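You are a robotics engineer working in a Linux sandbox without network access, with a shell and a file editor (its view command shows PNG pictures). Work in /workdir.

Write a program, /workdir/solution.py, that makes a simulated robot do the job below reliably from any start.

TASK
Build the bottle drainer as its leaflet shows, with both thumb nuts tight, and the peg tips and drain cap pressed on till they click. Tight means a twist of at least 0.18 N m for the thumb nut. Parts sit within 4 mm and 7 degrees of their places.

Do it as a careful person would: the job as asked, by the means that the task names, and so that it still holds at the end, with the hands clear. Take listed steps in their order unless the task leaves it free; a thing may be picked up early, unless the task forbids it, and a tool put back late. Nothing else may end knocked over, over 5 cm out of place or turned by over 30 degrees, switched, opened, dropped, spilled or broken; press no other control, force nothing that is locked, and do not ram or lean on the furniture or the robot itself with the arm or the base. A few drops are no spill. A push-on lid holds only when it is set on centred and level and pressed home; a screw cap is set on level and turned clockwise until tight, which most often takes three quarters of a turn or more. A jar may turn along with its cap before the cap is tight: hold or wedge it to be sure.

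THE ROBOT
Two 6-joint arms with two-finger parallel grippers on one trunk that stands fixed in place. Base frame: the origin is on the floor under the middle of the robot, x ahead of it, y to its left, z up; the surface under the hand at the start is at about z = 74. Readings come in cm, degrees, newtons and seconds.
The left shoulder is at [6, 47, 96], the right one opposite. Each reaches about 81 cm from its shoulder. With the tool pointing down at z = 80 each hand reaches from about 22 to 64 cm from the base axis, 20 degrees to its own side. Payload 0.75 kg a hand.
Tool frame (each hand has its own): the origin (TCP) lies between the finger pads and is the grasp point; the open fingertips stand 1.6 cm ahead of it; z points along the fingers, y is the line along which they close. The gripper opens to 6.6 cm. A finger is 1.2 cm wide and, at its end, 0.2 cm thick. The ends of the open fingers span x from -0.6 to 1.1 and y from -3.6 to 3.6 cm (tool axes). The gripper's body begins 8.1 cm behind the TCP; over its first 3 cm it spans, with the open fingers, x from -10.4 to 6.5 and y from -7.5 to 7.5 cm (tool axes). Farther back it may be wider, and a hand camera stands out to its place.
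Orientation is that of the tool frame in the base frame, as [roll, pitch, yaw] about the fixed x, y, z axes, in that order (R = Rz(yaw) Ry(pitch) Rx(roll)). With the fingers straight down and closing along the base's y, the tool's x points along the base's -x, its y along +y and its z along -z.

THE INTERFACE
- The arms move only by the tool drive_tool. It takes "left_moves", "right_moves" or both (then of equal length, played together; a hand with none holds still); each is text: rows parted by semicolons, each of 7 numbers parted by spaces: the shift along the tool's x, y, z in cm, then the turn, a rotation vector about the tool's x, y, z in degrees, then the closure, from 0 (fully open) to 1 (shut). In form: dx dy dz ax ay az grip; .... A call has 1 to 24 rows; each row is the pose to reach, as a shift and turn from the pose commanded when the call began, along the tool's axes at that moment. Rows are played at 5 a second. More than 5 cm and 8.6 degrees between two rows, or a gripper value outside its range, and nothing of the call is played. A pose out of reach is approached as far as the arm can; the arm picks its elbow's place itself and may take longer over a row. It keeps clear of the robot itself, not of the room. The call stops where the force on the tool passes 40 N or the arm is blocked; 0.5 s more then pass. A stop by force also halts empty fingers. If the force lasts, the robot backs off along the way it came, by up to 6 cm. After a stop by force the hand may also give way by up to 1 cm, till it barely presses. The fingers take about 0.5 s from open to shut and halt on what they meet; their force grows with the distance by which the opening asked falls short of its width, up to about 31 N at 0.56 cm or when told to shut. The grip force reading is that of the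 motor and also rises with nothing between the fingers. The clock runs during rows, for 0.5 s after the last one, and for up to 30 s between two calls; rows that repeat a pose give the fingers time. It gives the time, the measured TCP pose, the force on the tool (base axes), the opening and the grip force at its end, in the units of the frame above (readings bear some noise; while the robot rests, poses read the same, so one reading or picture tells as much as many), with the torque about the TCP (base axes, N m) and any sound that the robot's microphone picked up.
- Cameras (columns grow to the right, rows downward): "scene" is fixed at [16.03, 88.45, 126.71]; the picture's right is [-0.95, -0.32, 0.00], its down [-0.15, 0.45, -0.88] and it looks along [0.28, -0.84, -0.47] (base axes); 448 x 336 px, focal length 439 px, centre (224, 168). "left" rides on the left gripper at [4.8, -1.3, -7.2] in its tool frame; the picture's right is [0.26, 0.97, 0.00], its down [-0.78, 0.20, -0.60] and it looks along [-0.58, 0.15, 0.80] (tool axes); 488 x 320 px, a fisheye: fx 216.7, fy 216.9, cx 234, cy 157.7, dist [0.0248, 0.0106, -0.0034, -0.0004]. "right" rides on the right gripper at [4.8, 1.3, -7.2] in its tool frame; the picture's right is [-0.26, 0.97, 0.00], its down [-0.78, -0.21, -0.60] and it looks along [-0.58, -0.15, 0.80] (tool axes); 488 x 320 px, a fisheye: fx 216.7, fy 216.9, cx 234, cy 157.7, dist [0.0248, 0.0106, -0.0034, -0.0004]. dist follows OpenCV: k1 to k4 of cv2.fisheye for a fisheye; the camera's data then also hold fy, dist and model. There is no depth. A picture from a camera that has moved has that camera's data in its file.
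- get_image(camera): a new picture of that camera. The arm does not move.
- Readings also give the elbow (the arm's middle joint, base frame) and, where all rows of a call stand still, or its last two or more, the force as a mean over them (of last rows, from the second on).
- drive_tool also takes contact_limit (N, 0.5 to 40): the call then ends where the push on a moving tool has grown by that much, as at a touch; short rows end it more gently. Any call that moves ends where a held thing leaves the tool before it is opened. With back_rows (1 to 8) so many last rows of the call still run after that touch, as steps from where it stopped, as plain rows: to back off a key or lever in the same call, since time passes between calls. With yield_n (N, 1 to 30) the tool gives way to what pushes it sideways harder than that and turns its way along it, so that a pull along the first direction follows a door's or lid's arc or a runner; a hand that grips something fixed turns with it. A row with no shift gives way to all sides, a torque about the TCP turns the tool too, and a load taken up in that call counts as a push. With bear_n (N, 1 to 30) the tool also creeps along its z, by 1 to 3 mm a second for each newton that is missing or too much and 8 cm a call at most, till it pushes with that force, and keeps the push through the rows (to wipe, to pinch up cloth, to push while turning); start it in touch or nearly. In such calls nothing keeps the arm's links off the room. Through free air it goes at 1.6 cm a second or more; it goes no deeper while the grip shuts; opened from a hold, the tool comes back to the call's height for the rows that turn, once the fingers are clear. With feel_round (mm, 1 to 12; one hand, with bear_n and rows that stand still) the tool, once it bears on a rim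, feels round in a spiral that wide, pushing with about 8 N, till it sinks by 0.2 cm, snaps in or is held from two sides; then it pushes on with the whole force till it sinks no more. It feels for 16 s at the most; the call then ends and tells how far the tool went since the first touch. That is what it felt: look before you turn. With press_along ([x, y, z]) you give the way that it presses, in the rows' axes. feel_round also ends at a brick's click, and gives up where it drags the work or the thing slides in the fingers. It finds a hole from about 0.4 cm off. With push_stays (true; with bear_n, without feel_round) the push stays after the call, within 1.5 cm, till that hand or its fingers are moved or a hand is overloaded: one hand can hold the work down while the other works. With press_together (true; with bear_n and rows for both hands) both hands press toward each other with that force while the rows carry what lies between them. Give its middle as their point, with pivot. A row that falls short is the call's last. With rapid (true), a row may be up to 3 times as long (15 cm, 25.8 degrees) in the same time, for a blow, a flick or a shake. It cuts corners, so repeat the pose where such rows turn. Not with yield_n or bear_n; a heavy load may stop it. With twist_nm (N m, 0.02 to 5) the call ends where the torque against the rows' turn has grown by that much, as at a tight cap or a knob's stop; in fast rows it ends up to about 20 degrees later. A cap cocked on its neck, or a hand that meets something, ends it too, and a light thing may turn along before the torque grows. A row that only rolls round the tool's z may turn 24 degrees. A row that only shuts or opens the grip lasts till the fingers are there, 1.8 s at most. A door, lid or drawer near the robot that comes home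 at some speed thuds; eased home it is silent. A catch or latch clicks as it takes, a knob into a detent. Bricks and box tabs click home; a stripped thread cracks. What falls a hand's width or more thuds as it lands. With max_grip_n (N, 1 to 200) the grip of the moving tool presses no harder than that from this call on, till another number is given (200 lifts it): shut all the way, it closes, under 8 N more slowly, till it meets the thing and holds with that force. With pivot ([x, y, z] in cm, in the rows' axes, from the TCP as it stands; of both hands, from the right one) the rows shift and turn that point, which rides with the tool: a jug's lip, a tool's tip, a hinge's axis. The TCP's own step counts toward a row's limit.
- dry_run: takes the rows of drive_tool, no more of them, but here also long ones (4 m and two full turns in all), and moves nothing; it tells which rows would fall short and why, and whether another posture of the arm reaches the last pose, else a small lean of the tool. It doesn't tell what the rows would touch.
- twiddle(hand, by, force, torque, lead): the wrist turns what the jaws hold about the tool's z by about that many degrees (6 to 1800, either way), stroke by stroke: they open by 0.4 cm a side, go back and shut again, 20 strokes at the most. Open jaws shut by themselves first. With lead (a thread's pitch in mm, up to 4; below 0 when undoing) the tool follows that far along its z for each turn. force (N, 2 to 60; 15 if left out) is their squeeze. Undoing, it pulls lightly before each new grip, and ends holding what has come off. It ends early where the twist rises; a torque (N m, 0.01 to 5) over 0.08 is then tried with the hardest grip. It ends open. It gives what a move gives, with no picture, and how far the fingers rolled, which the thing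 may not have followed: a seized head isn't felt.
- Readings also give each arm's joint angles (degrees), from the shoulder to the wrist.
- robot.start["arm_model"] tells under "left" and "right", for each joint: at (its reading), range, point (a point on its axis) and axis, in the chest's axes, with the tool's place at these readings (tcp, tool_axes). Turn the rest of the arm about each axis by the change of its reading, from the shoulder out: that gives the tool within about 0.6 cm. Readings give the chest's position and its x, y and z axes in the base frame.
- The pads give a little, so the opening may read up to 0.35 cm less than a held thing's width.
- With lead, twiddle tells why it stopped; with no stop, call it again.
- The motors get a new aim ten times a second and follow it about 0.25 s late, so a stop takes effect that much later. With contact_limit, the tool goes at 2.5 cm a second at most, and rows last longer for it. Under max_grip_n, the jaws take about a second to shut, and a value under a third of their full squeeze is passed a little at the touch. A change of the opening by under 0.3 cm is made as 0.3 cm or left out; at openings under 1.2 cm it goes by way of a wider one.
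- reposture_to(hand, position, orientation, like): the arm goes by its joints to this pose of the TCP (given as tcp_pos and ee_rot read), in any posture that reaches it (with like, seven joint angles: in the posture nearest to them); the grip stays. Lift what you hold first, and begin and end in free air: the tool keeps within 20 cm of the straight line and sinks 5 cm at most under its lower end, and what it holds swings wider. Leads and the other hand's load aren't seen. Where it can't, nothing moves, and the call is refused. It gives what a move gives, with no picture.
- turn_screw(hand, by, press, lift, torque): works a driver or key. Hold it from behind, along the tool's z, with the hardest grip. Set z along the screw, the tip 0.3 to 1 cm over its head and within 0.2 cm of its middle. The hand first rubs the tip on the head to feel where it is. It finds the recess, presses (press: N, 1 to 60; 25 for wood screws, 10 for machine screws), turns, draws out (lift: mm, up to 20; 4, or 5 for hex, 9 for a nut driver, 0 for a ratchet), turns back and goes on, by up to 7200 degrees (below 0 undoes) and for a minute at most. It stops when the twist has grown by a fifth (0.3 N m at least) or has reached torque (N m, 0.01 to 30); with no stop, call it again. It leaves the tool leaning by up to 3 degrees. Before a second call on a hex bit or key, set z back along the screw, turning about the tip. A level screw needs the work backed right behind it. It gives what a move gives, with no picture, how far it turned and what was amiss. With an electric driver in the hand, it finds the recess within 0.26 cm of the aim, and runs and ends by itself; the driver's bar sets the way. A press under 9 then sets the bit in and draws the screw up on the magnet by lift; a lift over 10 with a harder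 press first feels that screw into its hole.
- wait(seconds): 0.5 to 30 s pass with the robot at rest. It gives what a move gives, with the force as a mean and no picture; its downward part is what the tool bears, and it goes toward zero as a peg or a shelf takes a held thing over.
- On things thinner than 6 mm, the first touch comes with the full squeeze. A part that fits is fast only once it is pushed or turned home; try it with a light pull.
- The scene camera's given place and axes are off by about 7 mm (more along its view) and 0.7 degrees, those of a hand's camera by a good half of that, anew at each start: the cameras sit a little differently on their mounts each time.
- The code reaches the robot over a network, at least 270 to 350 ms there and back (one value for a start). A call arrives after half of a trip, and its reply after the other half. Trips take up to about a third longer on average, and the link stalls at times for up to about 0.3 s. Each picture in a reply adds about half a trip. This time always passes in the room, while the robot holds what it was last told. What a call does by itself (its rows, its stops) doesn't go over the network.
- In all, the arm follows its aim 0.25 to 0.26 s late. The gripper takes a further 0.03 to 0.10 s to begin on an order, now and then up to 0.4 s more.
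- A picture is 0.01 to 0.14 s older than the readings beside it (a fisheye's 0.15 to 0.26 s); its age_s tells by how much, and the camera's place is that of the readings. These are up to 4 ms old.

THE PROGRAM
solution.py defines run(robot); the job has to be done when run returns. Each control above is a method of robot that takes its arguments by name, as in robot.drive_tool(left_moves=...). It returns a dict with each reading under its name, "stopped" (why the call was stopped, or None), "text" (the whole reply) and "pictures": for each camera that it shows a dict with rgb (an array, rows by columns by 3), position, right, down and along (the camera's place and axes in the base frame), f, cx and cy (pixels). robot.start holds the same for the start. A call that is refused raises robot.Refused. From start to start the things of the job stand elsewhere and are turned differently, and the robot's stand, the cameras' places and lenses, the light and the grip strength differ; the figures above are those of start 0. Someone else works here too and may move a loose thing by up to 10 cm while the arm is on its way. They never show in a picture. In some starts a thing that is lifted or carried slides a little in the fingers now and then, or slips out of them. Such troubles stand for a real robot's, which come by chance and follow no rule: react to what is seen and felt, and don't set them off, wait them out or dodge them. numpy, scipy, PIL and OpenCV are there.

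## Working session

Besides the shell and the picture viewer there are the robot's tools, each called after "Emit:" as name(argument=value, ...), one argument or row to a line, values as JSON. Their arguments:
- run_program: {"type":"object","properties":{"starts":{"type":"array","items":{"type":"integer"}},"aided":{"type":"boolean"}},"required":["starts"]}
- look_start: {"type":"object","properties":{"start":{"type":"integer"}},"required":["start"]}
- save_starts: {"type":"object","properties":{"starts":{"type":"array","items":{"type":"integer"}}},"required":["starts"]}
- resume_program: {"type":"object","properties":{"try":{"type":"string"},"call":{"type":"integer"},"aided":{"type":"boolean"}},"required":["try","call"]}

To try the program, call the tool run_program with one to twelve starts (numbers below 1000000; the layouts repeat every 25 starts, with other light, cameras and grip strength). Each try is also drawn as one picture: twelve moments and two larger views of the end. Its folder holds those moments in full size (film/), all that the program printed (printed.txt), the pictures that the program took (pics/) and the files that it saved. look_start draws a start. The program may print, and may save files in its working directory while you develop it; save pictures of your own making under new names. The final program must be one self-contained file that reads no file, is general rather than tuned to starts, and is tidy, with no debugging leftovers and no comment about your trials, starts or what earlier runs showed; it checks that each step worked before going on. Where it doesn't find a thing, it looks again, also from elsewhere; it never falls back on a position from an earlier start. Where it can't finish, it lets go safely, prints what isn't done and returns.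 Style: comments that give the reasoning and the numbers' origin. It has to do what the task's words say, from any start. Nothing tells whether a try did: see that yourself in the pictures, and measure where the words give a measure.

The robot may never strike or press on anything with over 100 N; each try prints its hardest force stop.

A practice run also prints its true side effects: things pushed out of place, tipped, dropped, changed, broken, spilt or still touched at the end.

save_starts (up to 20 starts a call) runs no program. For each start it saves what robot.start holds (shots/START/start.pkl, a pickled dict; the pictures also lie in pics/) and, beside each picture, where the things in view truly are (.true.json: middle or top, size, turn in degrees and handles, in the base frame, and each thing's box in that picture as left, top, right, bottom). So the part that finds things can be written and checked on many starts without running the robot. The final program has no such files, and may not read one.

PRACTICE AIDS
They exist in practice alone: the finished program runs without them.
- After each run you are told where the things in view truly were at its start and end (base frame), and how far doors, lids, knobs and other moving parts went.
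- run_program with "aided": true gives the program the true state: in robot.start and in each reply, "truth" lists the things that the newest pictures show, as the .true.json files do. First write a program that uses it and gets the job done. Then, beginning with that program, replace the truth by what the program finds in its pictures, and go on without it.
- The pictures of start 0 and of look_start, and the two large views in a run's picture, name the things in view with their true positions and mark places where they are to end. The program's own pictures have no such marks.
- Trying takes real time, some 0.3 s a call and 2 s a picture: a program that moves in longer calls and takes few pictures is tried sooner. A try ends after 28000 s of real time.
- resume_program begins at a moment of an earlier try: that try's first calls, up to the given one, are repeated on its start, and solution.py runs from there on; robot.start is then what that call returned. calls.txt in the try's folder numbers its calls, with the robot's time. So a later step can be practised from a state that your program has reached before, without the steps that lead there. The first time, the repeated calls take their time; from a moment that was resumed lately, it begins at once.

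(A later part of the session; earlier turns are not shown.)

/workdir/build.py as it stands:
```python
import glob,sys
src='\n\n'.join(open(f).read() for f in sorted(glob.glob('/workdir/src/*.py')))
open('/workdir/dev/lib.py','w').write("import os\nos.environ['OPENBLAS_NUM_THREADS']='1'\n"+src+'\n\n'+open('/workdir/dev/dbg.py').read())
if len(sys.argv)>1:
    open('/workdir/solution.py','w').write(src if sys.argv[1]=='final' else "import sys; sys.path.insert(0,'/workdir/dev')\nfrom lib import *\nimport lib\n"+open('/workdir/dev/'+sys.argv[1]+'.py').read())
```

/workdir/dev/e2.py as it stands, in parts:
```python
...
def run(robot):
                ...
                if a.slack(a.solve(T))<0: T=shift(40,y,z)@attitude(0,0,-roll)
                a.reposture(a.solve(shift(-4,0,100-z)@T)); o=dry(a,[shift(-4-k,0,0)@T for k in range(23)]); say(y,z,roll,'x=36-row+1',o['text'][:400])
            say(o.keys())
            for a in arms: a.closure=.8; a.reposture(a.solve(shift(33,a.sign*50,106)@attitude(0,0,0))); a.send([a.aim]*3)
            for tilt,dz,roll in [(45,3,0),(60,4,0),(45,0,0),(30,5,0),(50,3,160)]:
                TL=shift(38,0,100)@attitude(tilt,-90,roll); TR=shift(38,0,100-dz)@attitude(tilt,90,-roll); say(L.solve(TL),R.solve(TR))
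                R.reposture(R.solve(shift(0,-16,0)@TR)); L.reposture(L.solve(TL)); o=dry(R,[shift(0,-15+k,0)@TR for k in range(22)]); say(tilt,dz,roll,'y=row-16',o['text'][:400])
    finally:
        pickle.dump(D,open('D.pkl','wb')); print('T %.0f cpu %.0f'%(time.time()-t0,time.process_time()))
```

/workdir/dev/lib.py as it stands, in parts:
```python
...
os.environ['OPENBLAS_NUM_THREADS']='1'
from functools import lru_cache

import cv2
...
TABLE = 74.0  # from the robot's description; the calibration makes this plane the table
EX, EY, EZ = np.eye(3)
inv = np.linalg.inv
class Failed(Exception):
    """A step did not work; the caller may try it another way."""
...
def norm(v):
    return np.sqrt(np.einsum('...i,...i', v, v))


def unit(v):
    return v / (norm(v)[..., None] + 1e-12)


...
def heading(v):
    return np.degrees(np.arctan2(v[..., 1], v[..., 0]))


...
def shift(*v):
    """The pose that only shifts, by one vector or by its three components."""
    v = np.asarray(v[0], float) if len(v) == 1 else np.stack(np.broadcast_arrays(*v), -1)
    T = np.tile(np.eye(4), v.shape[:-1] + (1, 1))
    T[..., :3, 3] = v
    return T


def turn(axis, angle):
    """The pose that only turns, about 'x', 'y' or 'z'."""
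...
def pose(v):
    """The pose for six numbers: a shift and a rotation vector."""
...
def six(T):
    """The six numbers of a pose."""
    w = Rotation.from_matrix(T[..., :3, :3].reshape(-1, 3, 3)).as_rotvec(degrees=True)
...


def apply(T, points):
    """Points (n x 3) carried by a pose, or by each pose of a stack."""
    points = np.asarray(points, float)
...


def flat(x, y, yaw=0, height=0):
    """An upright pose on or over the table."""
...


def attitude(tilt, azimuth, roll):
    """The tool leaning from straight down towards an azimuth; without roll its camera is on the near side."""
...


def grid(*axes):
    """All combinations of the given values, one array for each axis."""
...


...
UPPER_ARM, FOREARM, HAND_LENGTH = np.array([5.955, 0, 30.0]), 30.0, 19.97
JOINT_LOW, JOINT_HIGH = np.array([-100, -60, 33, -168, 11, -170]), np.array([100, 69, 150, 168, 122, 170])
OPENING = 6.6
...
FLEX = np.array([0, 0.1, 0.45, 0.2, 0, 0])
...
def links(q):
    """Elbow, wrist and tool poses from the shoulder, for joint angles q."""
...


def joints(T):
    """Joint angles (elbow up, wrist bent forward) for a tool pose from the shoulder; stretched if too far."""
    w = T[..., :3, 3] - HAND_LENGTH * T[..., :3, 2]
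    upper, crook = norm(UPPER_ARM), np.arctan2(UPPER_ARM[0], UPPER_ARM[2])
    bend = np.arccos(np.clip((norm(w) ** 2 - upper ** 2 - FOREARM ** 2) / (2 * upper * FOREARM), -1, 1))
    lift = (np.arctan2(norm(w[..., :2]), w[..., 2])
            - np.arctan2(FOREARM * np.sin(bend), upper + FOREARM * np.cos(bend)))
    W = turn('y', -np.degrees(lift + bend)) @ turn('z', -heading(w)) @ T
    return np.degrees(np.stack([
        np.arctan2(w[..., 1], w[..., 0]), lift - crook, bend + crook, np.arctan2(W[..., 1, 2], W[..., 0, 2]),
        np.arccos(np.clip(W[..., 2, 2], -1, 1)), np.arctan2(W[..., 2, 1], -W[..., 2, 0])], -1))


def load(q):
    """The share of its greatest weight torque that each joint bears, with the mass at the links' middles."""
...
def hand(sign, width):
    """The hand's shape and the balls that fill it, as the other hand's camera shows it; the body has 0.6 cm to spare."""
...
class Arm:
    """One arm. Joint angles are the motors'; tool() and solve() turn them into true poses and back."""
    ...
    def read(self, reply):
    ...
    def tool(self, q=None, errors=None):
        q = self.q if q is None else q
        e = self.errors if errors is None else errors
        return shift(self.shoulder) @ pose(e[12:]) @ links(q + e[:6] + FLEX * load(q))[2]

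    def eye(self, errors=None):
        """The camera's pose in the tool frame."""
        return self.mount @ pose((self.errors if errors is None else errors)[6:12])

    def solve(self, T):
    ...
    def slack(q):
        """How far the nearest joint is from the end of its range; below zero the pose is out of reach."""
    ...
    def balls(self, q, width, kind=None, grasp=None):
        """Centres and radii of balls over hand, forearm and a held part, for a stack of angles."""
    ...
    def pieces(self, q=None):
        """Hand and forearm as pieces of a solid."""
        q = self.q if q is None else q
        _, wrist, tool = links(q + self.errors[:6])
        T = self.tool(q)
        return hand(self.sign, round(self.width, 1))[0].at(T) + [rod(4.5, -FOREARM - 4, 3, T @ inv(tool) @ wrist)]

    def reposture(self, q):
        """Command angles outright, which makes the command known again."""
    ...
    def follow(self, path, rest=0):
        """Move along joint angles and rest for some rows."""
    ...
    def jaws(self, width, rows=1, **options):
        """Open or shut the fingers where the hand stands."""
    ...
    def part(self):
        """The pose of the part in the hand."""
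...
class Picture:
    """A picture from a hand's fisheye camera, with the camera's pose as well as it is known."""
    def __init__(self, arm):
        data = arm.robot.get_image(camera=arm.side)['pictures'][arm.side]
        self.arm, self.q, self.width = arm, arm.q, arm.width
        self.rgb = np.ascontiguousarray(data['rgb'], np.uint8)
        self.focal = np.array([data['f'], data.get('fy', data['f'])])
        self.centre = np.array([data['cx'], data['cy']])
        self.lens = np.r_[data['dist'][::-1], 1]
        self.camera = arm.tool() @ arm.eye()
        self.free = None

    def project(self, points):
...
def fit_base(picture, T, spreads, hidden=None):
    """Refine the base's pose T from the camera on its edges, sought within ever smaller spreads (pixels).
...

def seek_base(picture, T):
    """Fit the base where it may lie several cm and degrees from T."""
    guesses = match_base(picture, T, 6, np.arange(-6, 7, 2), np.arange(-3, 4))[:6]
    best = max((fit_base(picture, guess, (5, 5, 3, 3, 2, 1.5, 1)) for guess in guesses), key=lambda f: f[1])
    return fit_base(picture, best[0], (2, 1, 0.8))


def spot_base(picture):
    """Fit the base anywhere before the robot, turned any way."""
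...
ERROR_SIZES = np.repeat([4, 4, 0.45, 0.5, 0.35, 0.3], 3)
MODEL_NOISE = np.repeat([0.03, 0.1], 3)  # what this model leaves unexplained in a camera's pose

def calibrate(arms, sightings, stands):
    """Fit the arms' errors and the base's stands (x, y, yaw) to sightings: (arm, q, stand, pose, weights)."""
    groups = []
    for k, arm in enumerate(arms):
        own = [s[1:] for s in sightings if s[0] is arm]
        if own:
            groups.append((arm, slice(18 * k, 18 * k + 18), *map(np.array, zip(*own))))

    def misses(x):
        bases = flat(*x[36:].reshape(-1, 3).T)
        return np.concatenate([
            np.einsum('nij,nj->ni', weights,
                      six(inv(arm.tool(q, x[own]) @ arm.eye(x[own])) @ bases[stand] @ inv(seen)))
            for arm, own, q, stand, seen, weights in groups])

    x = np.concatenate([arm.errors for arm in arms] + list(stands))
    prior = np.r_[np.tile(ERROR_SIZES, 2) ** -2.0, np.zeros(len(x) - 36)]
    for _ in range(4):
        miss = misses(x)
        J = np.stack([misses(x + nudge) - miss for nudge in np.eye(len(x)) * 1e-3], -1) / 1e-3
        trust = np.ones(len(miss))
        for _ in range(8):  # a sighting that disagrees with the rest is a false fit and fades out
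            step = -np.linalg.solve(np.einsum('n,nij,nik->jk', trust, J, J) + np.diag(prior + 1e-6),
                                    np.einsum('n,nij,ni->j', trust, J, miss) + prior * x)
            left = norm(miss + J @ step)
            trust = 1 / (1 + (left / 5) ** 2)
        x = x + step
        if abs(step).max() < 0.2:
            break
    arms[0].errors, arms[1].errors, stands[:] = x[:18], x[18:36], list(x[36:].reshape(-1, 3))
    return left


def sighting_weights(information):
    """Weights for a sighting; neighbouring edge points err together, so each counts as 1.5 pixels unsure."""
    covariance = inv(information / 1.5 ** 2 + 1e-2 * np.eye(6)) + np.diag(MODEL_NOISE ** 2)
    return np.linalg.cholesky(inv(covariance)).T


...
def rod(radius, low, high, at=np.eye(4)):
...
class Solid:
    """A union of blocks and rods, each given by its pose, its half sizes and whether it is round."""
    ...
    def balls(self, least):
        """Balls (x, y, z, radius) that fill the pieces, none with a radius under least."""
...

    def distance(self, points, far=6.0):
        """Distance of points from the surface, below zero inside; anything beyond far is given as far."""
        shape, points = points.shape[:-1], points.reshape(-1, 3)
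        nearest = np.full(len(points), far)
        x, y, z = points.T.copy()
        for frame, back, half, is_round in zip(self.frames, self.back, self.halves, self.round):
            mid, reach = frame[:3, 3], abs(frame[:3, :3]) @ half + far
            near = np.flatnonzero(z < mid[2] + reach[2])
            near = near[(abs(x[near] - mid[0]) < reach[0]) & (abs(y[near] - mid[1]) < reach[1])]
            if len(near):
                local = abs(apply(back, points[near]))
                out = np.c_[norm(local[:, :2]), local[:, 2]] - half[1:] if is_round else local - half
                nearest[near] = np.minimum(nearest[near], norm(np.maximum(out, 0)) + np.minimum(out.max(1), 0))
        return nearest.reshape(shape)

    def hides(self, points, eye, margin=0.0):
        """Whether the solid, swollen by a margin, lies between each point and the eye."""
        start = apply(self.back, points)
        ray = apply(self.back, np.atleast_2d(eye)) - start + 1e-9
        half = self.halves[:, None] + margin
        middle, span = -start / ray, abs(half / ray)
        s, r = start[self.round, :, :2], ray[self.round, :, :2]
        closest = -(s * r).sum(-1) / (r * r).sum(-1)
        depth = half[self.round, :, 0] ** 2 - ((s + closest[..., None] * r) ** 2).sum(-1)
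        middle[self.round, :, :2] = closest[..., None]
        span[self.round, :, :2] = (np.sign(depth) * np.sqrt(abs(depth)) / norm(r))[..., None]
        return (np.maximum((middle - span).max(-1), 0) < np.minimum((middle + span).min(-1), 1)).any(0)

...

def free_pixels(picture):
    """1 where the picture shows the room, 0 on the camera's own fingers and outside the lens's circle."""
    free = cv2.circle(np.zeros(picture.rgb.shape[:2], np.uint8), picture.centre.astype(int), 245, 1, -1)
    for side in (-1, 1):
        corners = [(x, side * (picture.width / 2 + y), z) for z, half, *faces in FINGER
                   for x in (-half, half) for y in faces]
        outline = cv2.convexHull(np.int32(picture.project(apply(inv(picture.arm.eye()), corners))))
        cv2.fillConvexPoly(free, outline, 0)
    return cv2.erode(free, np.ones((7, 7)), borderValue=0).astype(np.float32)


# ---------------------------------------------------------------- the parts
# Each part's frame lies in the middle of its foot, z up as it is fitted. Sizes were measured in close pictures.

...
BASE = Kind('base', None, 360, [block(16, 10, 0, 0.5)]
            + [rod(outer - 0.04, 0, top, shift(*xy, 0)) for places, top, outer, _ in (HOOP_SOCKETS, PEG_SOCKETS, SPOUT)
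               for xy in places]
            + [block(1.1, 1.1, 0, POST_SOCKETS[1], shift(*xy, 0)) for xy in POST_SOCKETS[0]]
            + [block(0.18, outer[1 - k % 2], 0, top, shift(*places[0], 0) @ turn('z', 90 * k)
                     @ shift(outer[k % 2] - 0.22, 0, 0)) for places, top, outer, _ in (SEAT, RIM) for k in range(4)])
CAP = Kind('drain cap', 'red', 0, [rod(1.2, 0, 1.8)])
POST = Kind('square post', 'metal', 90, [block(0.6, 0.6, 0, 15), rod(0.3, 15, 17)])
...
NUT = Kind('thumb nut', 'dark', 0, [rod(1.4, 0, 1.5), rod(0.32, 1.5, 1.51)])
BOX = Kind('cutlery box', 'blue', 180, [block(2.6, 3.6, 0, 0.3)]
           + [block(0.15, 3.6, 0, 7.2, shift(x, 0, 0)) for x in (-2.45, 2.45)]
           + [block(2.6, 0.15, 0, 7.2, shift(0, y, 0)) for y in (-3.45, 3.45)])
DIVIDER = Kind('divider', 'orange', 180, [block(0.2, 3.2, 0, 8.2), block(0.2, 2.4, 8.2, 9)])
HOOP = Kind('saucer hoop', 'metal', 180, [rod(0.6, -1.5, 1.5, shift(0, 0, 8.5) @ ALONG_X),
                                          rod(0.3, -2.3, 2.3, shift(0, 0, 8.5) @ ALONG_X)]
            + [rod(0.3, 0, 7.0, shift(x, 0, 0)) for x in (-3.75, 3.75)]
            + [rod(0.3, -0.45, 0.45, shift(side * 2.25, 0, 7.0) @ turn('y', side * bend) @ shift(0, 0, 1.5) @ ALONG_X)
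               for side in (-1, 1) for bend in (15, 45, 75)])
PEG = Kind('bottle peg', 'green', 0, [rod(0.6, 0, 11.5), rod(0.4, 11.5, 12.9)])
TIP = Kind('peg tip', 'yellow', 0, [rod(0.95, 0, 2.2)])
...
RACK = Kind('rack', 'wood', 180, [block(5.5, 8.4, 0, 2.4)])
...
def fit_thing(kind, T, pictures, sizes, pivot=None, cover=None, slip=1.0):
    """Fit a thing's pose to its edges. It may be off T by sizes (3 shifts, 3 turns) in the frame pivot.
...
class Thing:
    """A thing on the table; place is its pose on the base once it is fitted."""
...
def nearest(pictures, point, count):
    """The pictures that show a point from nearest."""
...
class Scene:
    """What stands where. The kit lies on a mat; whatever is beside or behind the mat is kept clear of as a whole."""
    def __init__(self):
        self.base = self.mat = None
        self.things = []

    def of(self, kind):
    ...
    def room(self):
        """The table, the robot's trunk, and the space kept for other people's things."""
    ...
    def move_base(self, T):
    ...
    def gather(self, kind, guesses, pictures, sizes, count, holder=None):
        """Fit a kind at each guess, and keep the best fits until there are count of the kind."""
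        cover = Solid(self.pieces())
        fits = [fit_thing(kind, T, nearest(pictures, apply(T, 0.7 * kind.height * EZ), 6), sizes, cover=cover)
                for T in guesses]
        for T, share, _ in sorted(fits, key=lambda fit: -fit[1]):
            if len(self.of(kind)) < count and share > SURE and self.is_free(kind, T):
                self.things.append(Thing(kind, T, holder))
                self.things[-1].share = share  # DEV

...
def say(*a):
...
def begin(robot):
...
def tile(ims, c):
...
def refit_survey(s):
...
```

View /workdir/v/a.png

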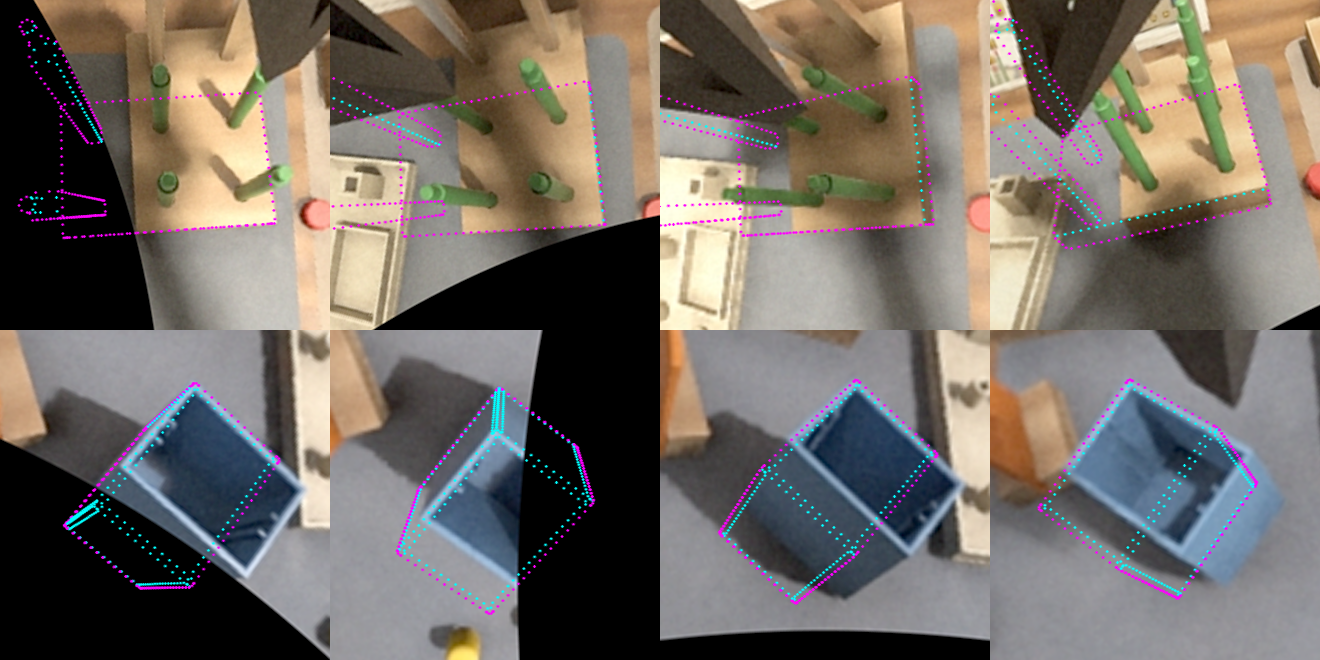

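```bash
cd /workdir && python - <<'E'
import re
s=open('src/g_scene.py').read()
s=s.replace('''        fits = [fit_thing(kind, T, nearest(pictures, apply(T, 0.7 * kind.height * EZ), 6), sizes, cover=cover)
                for T in guesses]
''','''
        def fit(T):
            return fit_thing(kind, T, nearest(pictures, apply(T, 0.7 * kind.height * EZ), 6), sizes, cover=cover)

        fits = sorted(map(fit, guesses), key=lambda fit: -fit[1])
        if kind in (RACK, BOX):  # a rectangle also fits fairly well crosswise, with one corner right
            step = np.ptp(kind.solid.halves[0, :2])
            crosswise = shift(*grid((-step, step), (-step, step)), 0) @ turn('z', 90)
            fits += [fit(T) for best, share, _ in fits[:count] if share < 0.55 for T in best @ crosswise]
''')
open('src/g_scene.py','w').write(s)
E
python build.py; cat > t1.py <<'E'
import sys; sys.path.insert(0,'dev')
from lib import *
for s in range(int(sys.argv[1]),12,2):
    t0=time.process_time(); arms,pics,S,st,sc=refit_survey(s)
    print(s,'%.0fs'%(time.process_time()-t0),[(k.name.split()[-1],[int(100*t.share) for t in sc.of(k)]) for k in (RACK,POST,HOOP,BOX,DIVIDER)],len(sc.things),[t.pose[:2,3].round(0) for t in sc.of(NUT)+sc.of(CAP)+sc.of(TIP)])
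    pickle.dump((arms,S,st,sc),open(f'v/survey{s}.pkl','wb'))
E
python t1.py 0 > o0 & python t1.py 1 > o1; wait; cat o0 o1 | sed 's/array//g'
```

```text
0 8s [('rack', [57, 47]), ('post', [80, 78]), ('hoop', [77, 75, 74, 72]), ('box', [67]), ('divider', [43])] 24 [([35.,  9.]), ([ 47., -30.]), ([34., 19.]), ([27., 25.]), ([32., 26.]), ([ 32., -18.]), ([36., 14.])]
2 8s [('rack', [59, 45]), ('post', [72, 64]), ('hoop', [80, 78, 77, 76]), ('box', [75]), ('divider', [45])] 24 [([36., -5.]), ([ 56., -29.]), ([ 49., -27.]), ([44., 19.]), ([44.,  5.]), ([33., 18.]), ([44., 15.])]
4 8s [('rack', [58, 52]), ('post', [73, 72]), ('hoop', [80, 78, 77, 77]), ('box', [69]), ('divider', [52])] 24 [([43., -1.]), ([43.,  4.]), ([ 40., -19.]), ([51., 30.]), ([ 55., -29.]), ([41., 11.]), ([34., 30.])]
6 8s [('rack', [60, 39]), ('post', [76, 75]), ('hoop', [74, 73, 70, 68]), ('box', [72]), ('divider', [38])] 24 [([33., 24.]), ([35., 16.]), ([37., -8.]), ([32.,  9.]), ([63., 28.]), ([27., 48.]), ([29., 39.])]
8 9s [('rack', [52, 30]), ('post', [81, 70]), ('hoop', [78, 77, 75, 74]), ('box', [58]), ('divider', [30])] 24 [([35., -9.]), ([ 34., -24.]), ([ 29., -17.]), ([41., -5.]), ([44., 32.]), ([40., 20.]), ([42., 10.])]
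10 8s [('rack', [57, 48]), ('post', [72, 70]), ('hoop', [79, 78, 78, 74]), ('box', [68]), ('divider', [51])] 24 [([39., -6.]), ([ 35., -24.]), ([ 47., -26.]), ([37., 38.]), ([47., 26.]), ([ 40., -19.]), ([28., 19.])]
1 9s [('rack', [55, 45]), ('post', [69, 69]), ('hoop', [72, 72, 70, 64]), ('box', [49]), ('divider', [37])] 24 [([42., -5.]), ([ 44., -16.]), ([ 51., -28.]), ([32., -9.]), ([35., -5.]), ([50., 29.]), ([42.,  1.])]
3 7s [('rack', [57, 49]), ('post', [71, 67]), ('hoop', [77, 77, 75, 69]), ('box', [65]), ('divider', [36])] 24 [([ 43., -12.]), ([ 46., -20.]), ([ 39., -27.]), ([38., 19.]), ([46.,  3.]), ([ 37., -23.]), ([36., 29.])]
5 9s [('rack', [55, 48]), ('post', [71, 62]), ('hoop', [78, 77, 74, 74]), ('box', [45]), ('divider', [36])] 24 [([38., -8.]), ([ 40., -24.]), ([41.,  2.]), ([40., 20.]), ([44., 17.]), ([ 30., -17.]), ([ 41., -14.])]
7 9s [('rack', [55, 52]), ('post', [76, 76]), ('hoop', [78, 76, 75, 74]), ('box', [48]), ('divider', [39])] 24 [([ 40., -26.]), ([ 42., -19.]), ([ 54., -34.]), ([40., 23.]), ([45., 24.]), ([28., 15.]), ([30., 21.])]
9 9s [('rack', [61, 44]), ('post', [83, 78]), ('hoop', [77, 76, 74, 73]), ('box', [70]), ('divider', [53])] 24 [([ 32., -27.]), ([ 26., -26.]), ([ 34., -21.]), ([ 63., -10.]), ([28., 26.]), ([32., 12.]), ([29., 21.])]
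11 8s [('rack', [57, 50]), ('post', [75, 74]), ('hoop', [81, 79, 77, 76]), ('box', [60]), ('divider', [44])] 24 [([ 29., -16.]), ([27., 24.]), ([ 33., -10.]), ([31., -1.]), ([30., 12.]), ([35.,  1.]), ([37., 23.])]
```

```bash
cd /workdir && python - <<'E'
s=open('src/d_shapes.py').read()
a=s.index('    def distance(');b=s.index('    def hides(')
s=s[:a]+'''    def distance(self, points, far=4.0, radii=0.0):
        """Distance of points or balls from the surface, below zero inside; anything beyond far is given as far."""
        shape, points = points.shape[:-1], points.reshape(-1, 3)
        nearest, radii = np.full(len(points), far), np.broadcast_to(radii, shape).ravel()
        x, y, low = points[:, 0].copy(), points[:, 1].copy(), points[:, 2] - radii
        for frame, back, half, is_round in zip(self.frames, self.back, self.halves, self.round):
            mid, reach = frame[:3, 3], abs(frame[:3, :3]) @ half + far
            near = np.flatnonzero(low < mid[2] + reach[2])
            near = near[np.maximum(abs(x[near] - mid[0]) - reach[0], abs(y[near] - mid[1]) - reach[1]) < radii[near]]
            if len(near):
                local = abs(apply(back, points[near]))
                out = np.c_[norm(local[:, :2]), local[:, 2]] - half[1:] if is_round else local - half
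                gap = norm(np.maximum(out, 0)) + np.minimum(out.max(1), 0) - radii[near]
                nearest[near] = np.minimum(nearest[near], gap)
        return nearest.reshape(shape)

'''+s[b:]
open('src/d_shapes.py','w').write(s)
s=open('src/b_arm.py').read()
s=s.replace('''    bend = np.arccos(np.clip((norm(w) ** 2 - upper ** 2 - FOREARM ** 2) / (2 * upper * FOREARM), -1, 1))
''','''    bend = np.arccos(np.clip((norm(w) ** 2 - upper ** 2 - FOREARM ** 2) / (2 * upper * FOREARM), -1, 0.975))
''')
s=s.replace('''        return hand(self.sign, round(self.width, 1))[0].at(T) + [rod(4.5, -FOREARM - 4, 3, T @ inv(tool) @ wrist)]
''','''        return (hand(self.sign, round(self.width, 1))[0].at(T) + [rod(4.5, -FOREARM - 4, 3, T @ inv(tool) @ wrist)])
''')
open('src/b_arm.py','w').write(s)
E
cat > src/h_rig.py <<'E'
# ---------------------------------------------------------------- moving and looking

LEVERS = np.array([1.1, 1.1, 0.7, 0.4, 0.45, 0.25])  # about the cm that a degree of each joint moves the hand
GAZE = unit(np.array([-0.27, 0, 1]))  # from the camera to the free part of its picture, just past the fingertips
FINE = 5, 5, 3, 3, 2, 1.5, 1, 1, 0.8  # spreads for a fit of the base from a good guess
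BASE_SEEN = 0.55  # true fits of the base meet 0.6 to 0.9 of its edges, false ones under 0.45


def span(a, b):
    return norm((a - b) * LEVERS)


class Rig:
    """Both arms in the scene: free ways for them, and pictures that keep them calibrated."""

    def __init__(self, robot):
        self.robot = robot
        self.arms = [Arm(robot, 'left'), Arm(robot, 'right')]
        self.scene = Scene()
        self.sightings, self.stands = [], []

    def other(self, arm):
        return self.arms[arm is self.arms[0]]

    def obstacles(self, arm=None, but=()):
        """All that an arm could meet; without an arm, all but the arms."""
        pieces = self.scene.room() + self.scene.pieces(but)
        if arm:
            other = self.other(arm)
            pieces += other.pieces()
            if other.held and other.held not in but:
                pieces += other.held.kind.solid.at(other.part())
        return Solid(pieces)

    @staticmethod
    def clearance(arm, path, solid, width, kind=None, grasp=None):
        centres, radii = arm.balls(path, width, kind, grasp)
        return solid.distance(centres, 4.0, radii).min(1)

    def find_way(self, arm, goal, margin):
        """Joint angles that lead to the goal, directly or up, across and down, closer together near things."""
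        solid, ends = self.obstacles(arm), np.array([arm.goal, goal])
        bulk = max(arm.width, OPENING * (1 - arm.closure)), arm.held and arm.held.kind, arm.grasp
        at_ends = self.clearance(arm, ends, solid, *bulk)

        def leg(a, b):
            path = np.linspace(a, b, int(span(a, b) / 1.2) + 2)
            gap = self.clearance(arm, path, solid, *bulk)
            needed = np.minimum((at_ends - 0.15 + 0.08 * margin * span(path[:, None], ends)).min(1), margin)
            return np.c_[path, gap] if (gap >= needed).all() and (arm.slack(path) >= min(arm.slack(ends).min(), 0) - 1).all() else None

        def exits(q):
            yield leg(q, q)
            for rise in (4, 9, 15, 23):
                straight = np.clip(arm.solve(shift(rise * EZ) @ arm.tool(q)), JOINT_LOW, JOINT_HIGH)
                swung = q - (0, np.degrees(rise / norm(arm.tool(q)[:3, 3] - arm.shoulder)), 0, 0, 0, 0)
                yield from (way for way in (leg(q, straight), leg(q, swung)) if way is not None)

        way = leg(*ends)
        if way is None:
            pairs = sorted(product(exits(ends[0]), exits(ends[1])),
                           key=lambda pair: 1.2 * sum(map(len, pair)) + span(pair[0][-1, :6], pair[1][-1, :6]))
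            way = next((np.r_[up, across, down[::-1]] for up, down in pairs
                        if (across := leg(up[-1, :6], down[-1, :6])) is not None), None)
        if way is None:
            return None
        # The arm cuts corners by a part of a row's length, so rows are no longer than the room to spare.
        rows = np.r_[0, np.cumsum(span(way[1:, :6], way[:-1, :6]) / np.clip(1.3 * way[1:, 6], 1, 5) + 1e-6)]
        at = np.linspace(0, rows[-1], int(rows[-1]) + 2)[1:]
        return np.stack([np.interp(at, rows, angles) for angles in way[:, :6].T], -1)

    def travel(self, arm, goal, rest=0):
        """Bring an arm to joint angles by a free way, if need be after sending the other one home."""
        way, other = self.find_way(arm, goal, 2.0), self.other(arm)
        if way is None and span(other.goal, self.home(other)) > 3:
            for margin in (2.0, 0.5):
                if (aside := self.find_way(other, self.home(other), margin)) is not None:
                    other.follow(aside)
                    way = self.find_way(arm, goal, 2.0)
                    break
        way = self.find_way(arm, goal, 0.5) if way is None else way
        if way is None:
            raise Failed('no free way for the %s arm' % arm.side)
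        arm.follow(way, rest)

    @staticmethod
    def home(arm):
        """Before its own shoulder and high up, where an arm is in nobody's way."""
        return arm.solve(shift(33, 50 * arm.sign, 106) @ attitude(0, 0, 0))

    def make_room(self, arm, path, *bulk):
        """Send the other arm home unless it is well clear of this one along a path."""
        other = self.other(arm)
        if self.clearance(arm, np.array(path), Solid(other.pieces()), *bulk).min() < 3:
            self.travel(other, self.home(other))

    def snap(self, arm, lost=False):
        """Take a picture. If the base shows in it, it corrects the calibration and the camera's own pose."""
        picture = Picture(arm)
        picture.free = free_pixels(picture, Solid(self.other(arm).pieces()) if self.stands else None)
        before = self.scene.pieces([self.scene.base]) + [
            piece for each in self.arms if each.held for piece in each.held.kind.solid.at(each.part())]
        hidden = partial(Solid(before).hides, margin=0.15) if before else None
        if lost:
            T, share, information = spot_base(picture)
        else:
            guess = inv(picture.camera) @ self.scene.base.pose
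            T, share, information = fit_base(picture, guess, FINE, hidden)
            if 0 <= share < BASE_SEEN:
                T, share, information = seek_base(picture, guess, hidden)
        picture.share = share  # DEV
        if share > BASE_SEEN:
            if not self.stands:
                found = picture.camera @ T
                self.stands.append(np.r_[found[:2, 3], heading(found[:3, 0])])
            picture.sighting = T, sighting_weights(information)
            self.sightings.append((arm, picture.q, len(self.stands) - 1, *picture.sighting))
            picture.left = calibrate(self.arms, self.sightings, self.stands)[-1]
            self.scene.move_base(flat(*self.stands[-1]))
        self.settle([picture])
        return picture

    def settle(self, pictures):
        """Bring the cameras' poses up to date with the calibration, and each in line with its own view of the base."""
        for picture in pictures:
            picture.camera = picture.arm.tool(picture.q) @ picture.arm.eye()
            if picture.sighting:
                seen, weights = picture.sighting
                miss = six(inv(picture.camera) @ self.scene.base.pose @ inv(seen))
                if norm(weights @ miss) < 15:
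                    picture.camera = picture.camera @ pose(MODEL_NOISE ** 2 * (weights.T @ weights @ miss))

    def base_touched(self):
        """The base lies loose, so after each touch its stand is measured anew."""
        self.stands.append(self.stands[-1].copy())

    def look_down(self, arm, x, y, roll, tilt=0, swing=0, height=98):
        """Look at a spot of the table from above all things, leaning as far as the reach asks for."""
        spot = np.array([x, y, TABLE])
        R = attitude(np.arange(tilt, 85, 3), heading(spot - arm.shoulder) + swing, roll)
        gaze, eye = apply(R, GAZE), apply(R, arm.eye()[:3, 3])
        T = shift(spot - eye - gaze * (height + eye[:, 2:] - TABLE) / np.maximum(-gaze[:, 2:], 0.2)) @ R
        q = arm.solve(T)
        good = (arm.slack(q) > 2) & (T[:, 0, 3] > 22) & (self.clearance(arm, q, self.obstacles(), OPENING) > 2)
        if good.any():
            self.make_room(arm, q[good][:1], OPENING)
            self.travel(arm, q[good][0], rest=2)
        return good.any()

    def survey(self):
        """Find the base, calibrate both arms on it from many postures, and find the parts in the same pictures."""
        pictures = []
        for arm in self.arms:
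            arm.reposture(self.home(arm))
        for arm in self.arms:
            s = arm.sign
            for x, y, roll, height in ((56, 0, 0, 106), (52, 6, -70, 102), (52, 6, 70, 102)):
                self.look_down(arm, x, s * y, s * roll, height=height)
                pictures.append(self.snap(arm, lost=True))
            if not any(sighting[0] is arm for sighting in self.sightings):
                raise Failed('the base was not found')
            x0, y0, _ = self.stands[0]
            for x, y, roll, tilt, swing in (
                    (-4, 10, 140, 0, 0), (-24, 12, 100, 0, 0), (-22, 36, 60, 0, 0), (0, 34, 90, 0, 0),
                    (12, 30, 10, 0, 0), (12, 8, 20, 0, 0), (-5, 8, 0, 30, 35), (-12, 4, 0, 0, 0),
                    (-26, 14, 0, 0, 0), (-20, 36, 0, 10, 0), (-4, 30, -20, 20, 0), (6, 32, -80, 0, 0),
                    (-5, 8, -30, 30, -35), (-14, 20, -90, 0, 0), (-4, 10, -140, 0, 0), (10, 6, -120, 0, 0)):
                if self.look_down(arm, x0 + x, y0 + s * y, s * roll, tilt, s * swing):
                    pictures.append(self.snap(arm))
            self.travel(arm, self.home(arm))
        self.settle(pictures)
        self.scene.survey(pictures)
        self.pictures = pictures  # DEV

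    def observe(self, arm, points, earlier=(), busy=()):
        """A close picture of some points, from as far round from the earlier pictures' sides as can be.

        The hand keeps clear of the pieces in busy as well: where the other arm is going to be.
        """
        middle = points.mean(0)
        tilt, swing, roll, distance = grid(np.arange(0, 76, 15), np.arange(-100, 101, 20), np.arange(-135, 136, 45),
                                           (16, 20, 25, 32))
        R = attitude(tilt, heading(middle - arm.shoulder) + swing, roll)
        eyes = middle - distance[:, None] * apply(R, GAZE)
        q = arm.solve(shift(eyes - apply(R, arm.eye()[:3, 3])) @ R)
        q, eyes, distance = (each[arm.slack(q) > 2] for each in (q, eyes, distance))
        solid, sight = self.obstacles(arm), unit(eyes - middle)
        # A view tells the place across its line of sight: add up what all views tell, and judge the weakest way.
        told = sum((np.eye(3) - np.outer(unit(v), unit(v))) * (20 / norm(v)) ** 2
                   for v in (picture.camera[:3, 3] - middle for picture in earlier))
        shown = 1 - np.mean([solid.hides(eyes, point) for point in points], 0)
        told = told + (np.eye(3) - sight[:, :, None] * sight[:, None]) * ((20 * shown / distance) ** 2)[:, None, None]
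        cost = np.log(np.trace(inv(told + 0.05 * np.eye(3)), axis1=1, axis2=2)) - shown + 0.003 * span(q, arm.goal)
        q = q[np.argsort(cost)]
        free = ((self.clearance(arm, q, solid, OPENING) > 2.2)
                & (self.clearance(arm, q, Solid(self.other(arm).pieces() + list(busy)), OPENING) > 3))
        if not free.any():
            raise Failed('no place to look from')
        arm.jaws(OPENING, rows=0)
        self.travel(arm, q[free][0], rest=2)
        return self.snap(arm)
E
python - <<'E'
s=open('/workdir/src/a_geom.py').read()
s=s.replace("from functools import lru_cache\n","from functools import lru_cache, partial\nfrom itertools import product\n")
open('/workdir/src/a_geom.py','w').write(s)
s=open('/workdir/src/c_base.py').read()
s=s.replace("        self.free = None\n","        self.free = self.sighting = None\n")
s=s.replace("def seek_base(picture, T):","def seek_base(picture, T, hidden=None):").replace("(5, 5, 3, 3, 2, 1.5, 1)) for","(5, 5, 3, 3, 2, 1.5, 1), hidden) for").replace("best[0], (2, 1, 0.8))","best[0], (2, 1, 0.8), hidden)")
a=s.index('def calibrate(');b=s.index('def sighting_weights')
s=s[:a]+'''def calibrate(arms, sightings, stands):
    """Fit the arms' errors and the base's stands (x, y, yaw) to sightings: (arm, q, stand, pose, weights)."""
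    which = np.array([arms.index(sighting[0]) for sighting in sightings])
    q, stand, seen, weights = map(np.array, list(zip(*sightings))[1:])
    columns = np.c_[18 * which[:, None] + np.arange(18), 36 + 3 * stand[:, None] + np.arange(3)]

    def misses(own):
        cameras = np.empty(own.shape[:-1] + (4, 4))
        for k, arm in enumerate(arms):
            if (its := which == k).any():
                cameras[:, its] = arm.tool(q[its], own[:, its, :18]) @ arm.eye(own[:, its, :18])
        miss = six(inv(cameras) @ flat(*np.moveaxis(own[..., 18:], -1, 0)) @ inv(seen))
        return np.einsum('nij,mnj->nim', weights, miss)

    x = np.concatenate([arm.errors for arm in arms] + list(stands))
    prior = np.r_[np.tile(ERROR_SIZES, 2) ** -2.0, np.zeros(len(x) - 36)]
    for _ in range(4):
        nudged = misses(x[columns] + 1e-3 * np.eye(22, 21)[:, None])
        miss = nudged[..., -1]
        J = (nudged[..., :-1] - miss[..., None]) / 1e-3 @ np.eye(len(x))[columns]
        trust = np.ones(len(miss))
        for _ in range(8):  # a sighting that disagrees with the rest is a false fit and fades out
            trusted = (J * trust[:, None, None]).reshape(-1, len(x)).T
            step = -np.linalg.solve(trusted @ J.reshape(-1, len(x)) + np.diag(prior + 1e-6),
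                                    trusted @ miss.ravel() + prior * x)
            left = norm(miss + J @ step)
            trust = 1 / (1 + (left / 5) ** 2)
        x = x + step
        if abs(step).max() < 0.2:
            break
    arms[0].errors, arms[1].errors, stands[:] = x[:18], x[18:36], list(x[36:].reshape(-1, 3))
    return left


'''+s[b:]
open('/workdir/src/c_base.py','w').write(s)
s=open('/workdir/src/b_arm.py').read()
s=s.replace("pose(e[12:]) @ links(q + e[:6] + FLEX","pose(e[..., 12:]) @ links(q + e[..., :6] + FLEX").replace("else errors)[6:12])","else errors)[..., 6:12])")
open('/workdir/src/b_arm.py','w').write(s)
s=open('/workdir/src/d_shapes.py').read()
s=s.replace('''def free_pixels(picture):
    """1 where the picture shows the room, 0 on the camera's own fingers and outside the lens's circle."""''','''def free_pixels(picture, other_arm=None):
    """1 where the picture shows the room; 0 on its own fingers, on the other arm and outside the lens's circle."""''')
s=s.replace('''        cv2.fillConvexPoly(free, outline, 0)
''','''        cv2.fillConvexPoly(free, outline, 0)
    if other_arm:
        rays = picture.rays(np.dstack(np.mgrid[1:free.shape[0]:3, 1:free.shape[1]:3][::-1]))
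        behind = other_arm.hides(apply(picture.camera, 100 * rays.reshape(-1, 3)), picture.camera[:3, 3])
        free &= cv2.resize(np.uint8(~behind.reshape(rays.shape[:2])), free.shape[::-1])
''')
open('/workdir/src/d_shapes.py','w').write(s)
s=open('/workdir/src/g_scene.py').read()
s=s.replace('''        self.base = self.mat = None
        self.things = []
''','''        self.base, self.mat = Thing(BASE, None), None
        self.things = [self.base]
''')
open('/workdir/src/g_scene.py','w').write(s)
E
cat > dev/e3.py <<'E'
def run(robot):
    robot,start=begin(robot); t0=time.time(); rig=Rig(robot)
    try:
        rig.survey(); sc=rig.scene
        say([int(100*p.share) for p in rig.pictures]); say([int(getattr(p,'left',-1)) for p in rig.pictures])
        print(len(sc.things),min(t.share for t in sc.things[1:]))
        if start==12:
            a=rig.arms[0]
            for j6 in (0,60,90,110,125,140,155,168,-90,-125,-140,-155):
                q0=np.array([-20,5,75,0,60,j6]); a.reposture(q0); qs=q0+np.arange(24)[:,None]*np.array([0,0,0,0,3,0])
                o=robot._r.dry_run(left_moves='; '.join(' '.join('%.3f'%x for x in [*r,0]) for r in six(inv(links(a.aim)[2])@links(qs)[2]))); say(j6,'j5=57+3*row',o['text'][:300])
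    finally:
        keep(rig,'survey.pkl'); print('T %.0f cpu %.0f'%(time.time()-t0,time.process_time()))
E
cat >> dev/dbg.py <<'E'
Rig.__getstate__ = Arm.__getstate__
Picture.__getstate__ = lambda s: {**s.__dict__, 'free': None if s.free is None else s.free.astype(bool)}
def _ps(s, d):
    s.__dict__.update(d)
    if s.free is not None: s.free = s.free.astype(np.float32)
Picture.__setstate__ = _ps
def keep(o, f): pickle.dump(o, open(f, 'wb'))
E
python build.py e3; cat > t1.py <<'E'
import sys; sys.path.insert(0,'dev')
from lib import *
arms,S,st,sc=pickle.load(open('v/survey3.pkl','rb'))
e=arms[0].errors.copy(); arms[0].errors=0*e; t=time.time(); print(calibrate(arms,S,st).max(), time.time()-t, abs(arms[0].errors-e).max())
rig=Rig.__new__(Rig); rig.arms=arms; rig.scene=sc
for a in arms: a.goal=a.q; a.held=a.grasp=None
a=arms[1]; peg=sc.of(PEG)[0]; q=a.solve(shift(apply(peg.pose,(0,0,10)))@attitude(20,10,0)); t=time.time(); w=rig.find_way(a,q,2); print(time.time()-t); print(a.tool(w)[:,:3,3])
a.goal=q; tip=sc.of(CAP)[0];  q=a.solve(shift(apply(tip.pose,(0,0,2.2)))@attitude(0,10,0)); t=time.time(); w=rig.find_way(a,q,2); print(time.time()-t); print(a.tool(w)[:,:3,3])
E
python t1.py
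```

```text
1.914547766979494 0.006115436553955078 0.00010655698522044066
0.0717918872833252
[[ 35.11 -48.92 104.92]
 [ 37.15 -47.65 103.74]
 [ 39.09 -46.17 102.54]
 [ 40.89 -44.49 101.29]
 [ 42.54 -42.62 100.02]
 [ 44.02 -40.57  98.72]
 [ 45.31 -38.35  97.39]
 [ 46.4  -35.99  96.04]
 [ 47.27 -33.49  94.66]
 [ 47.87 -31.42  92.85]
 [ 48.04 -31.39  90.5 ]
 [ 48.07 -31.39  88.99]
 [ 48.06 -31.39  87.91]
 [ 48.02 -31.4   87.15]
 [ 47.98 -31.41  86.48]
 [ 47.93 -31.41  85.84]
 [ 47.87 -31.43  85.2 ]
 [ 47.79 -31.44  84.56]]
0.07772278785705566
[[ 47.19 -31.07  84.17]
 [ 46.46 -30.65  83.72]
 [ 45.42 -30.08  83.13]
 [ 44.23 -29.46  82.5 ]
 [ 42.67 -28.72  81.76]
 [ 40.18 -27.67  80.74]
 [ 38.62 -27.06  79.85]
 [ 38.64 -27.05  79.02]
 [ 38.65 -27.05  78.42]
 [ 38.65 -27.05  77.87]
 [ 38.64 -27.05  77.31]
 [ 38.63 -27.06  76.75]
 [ 38.6  -27.07  76.2 ]]
```

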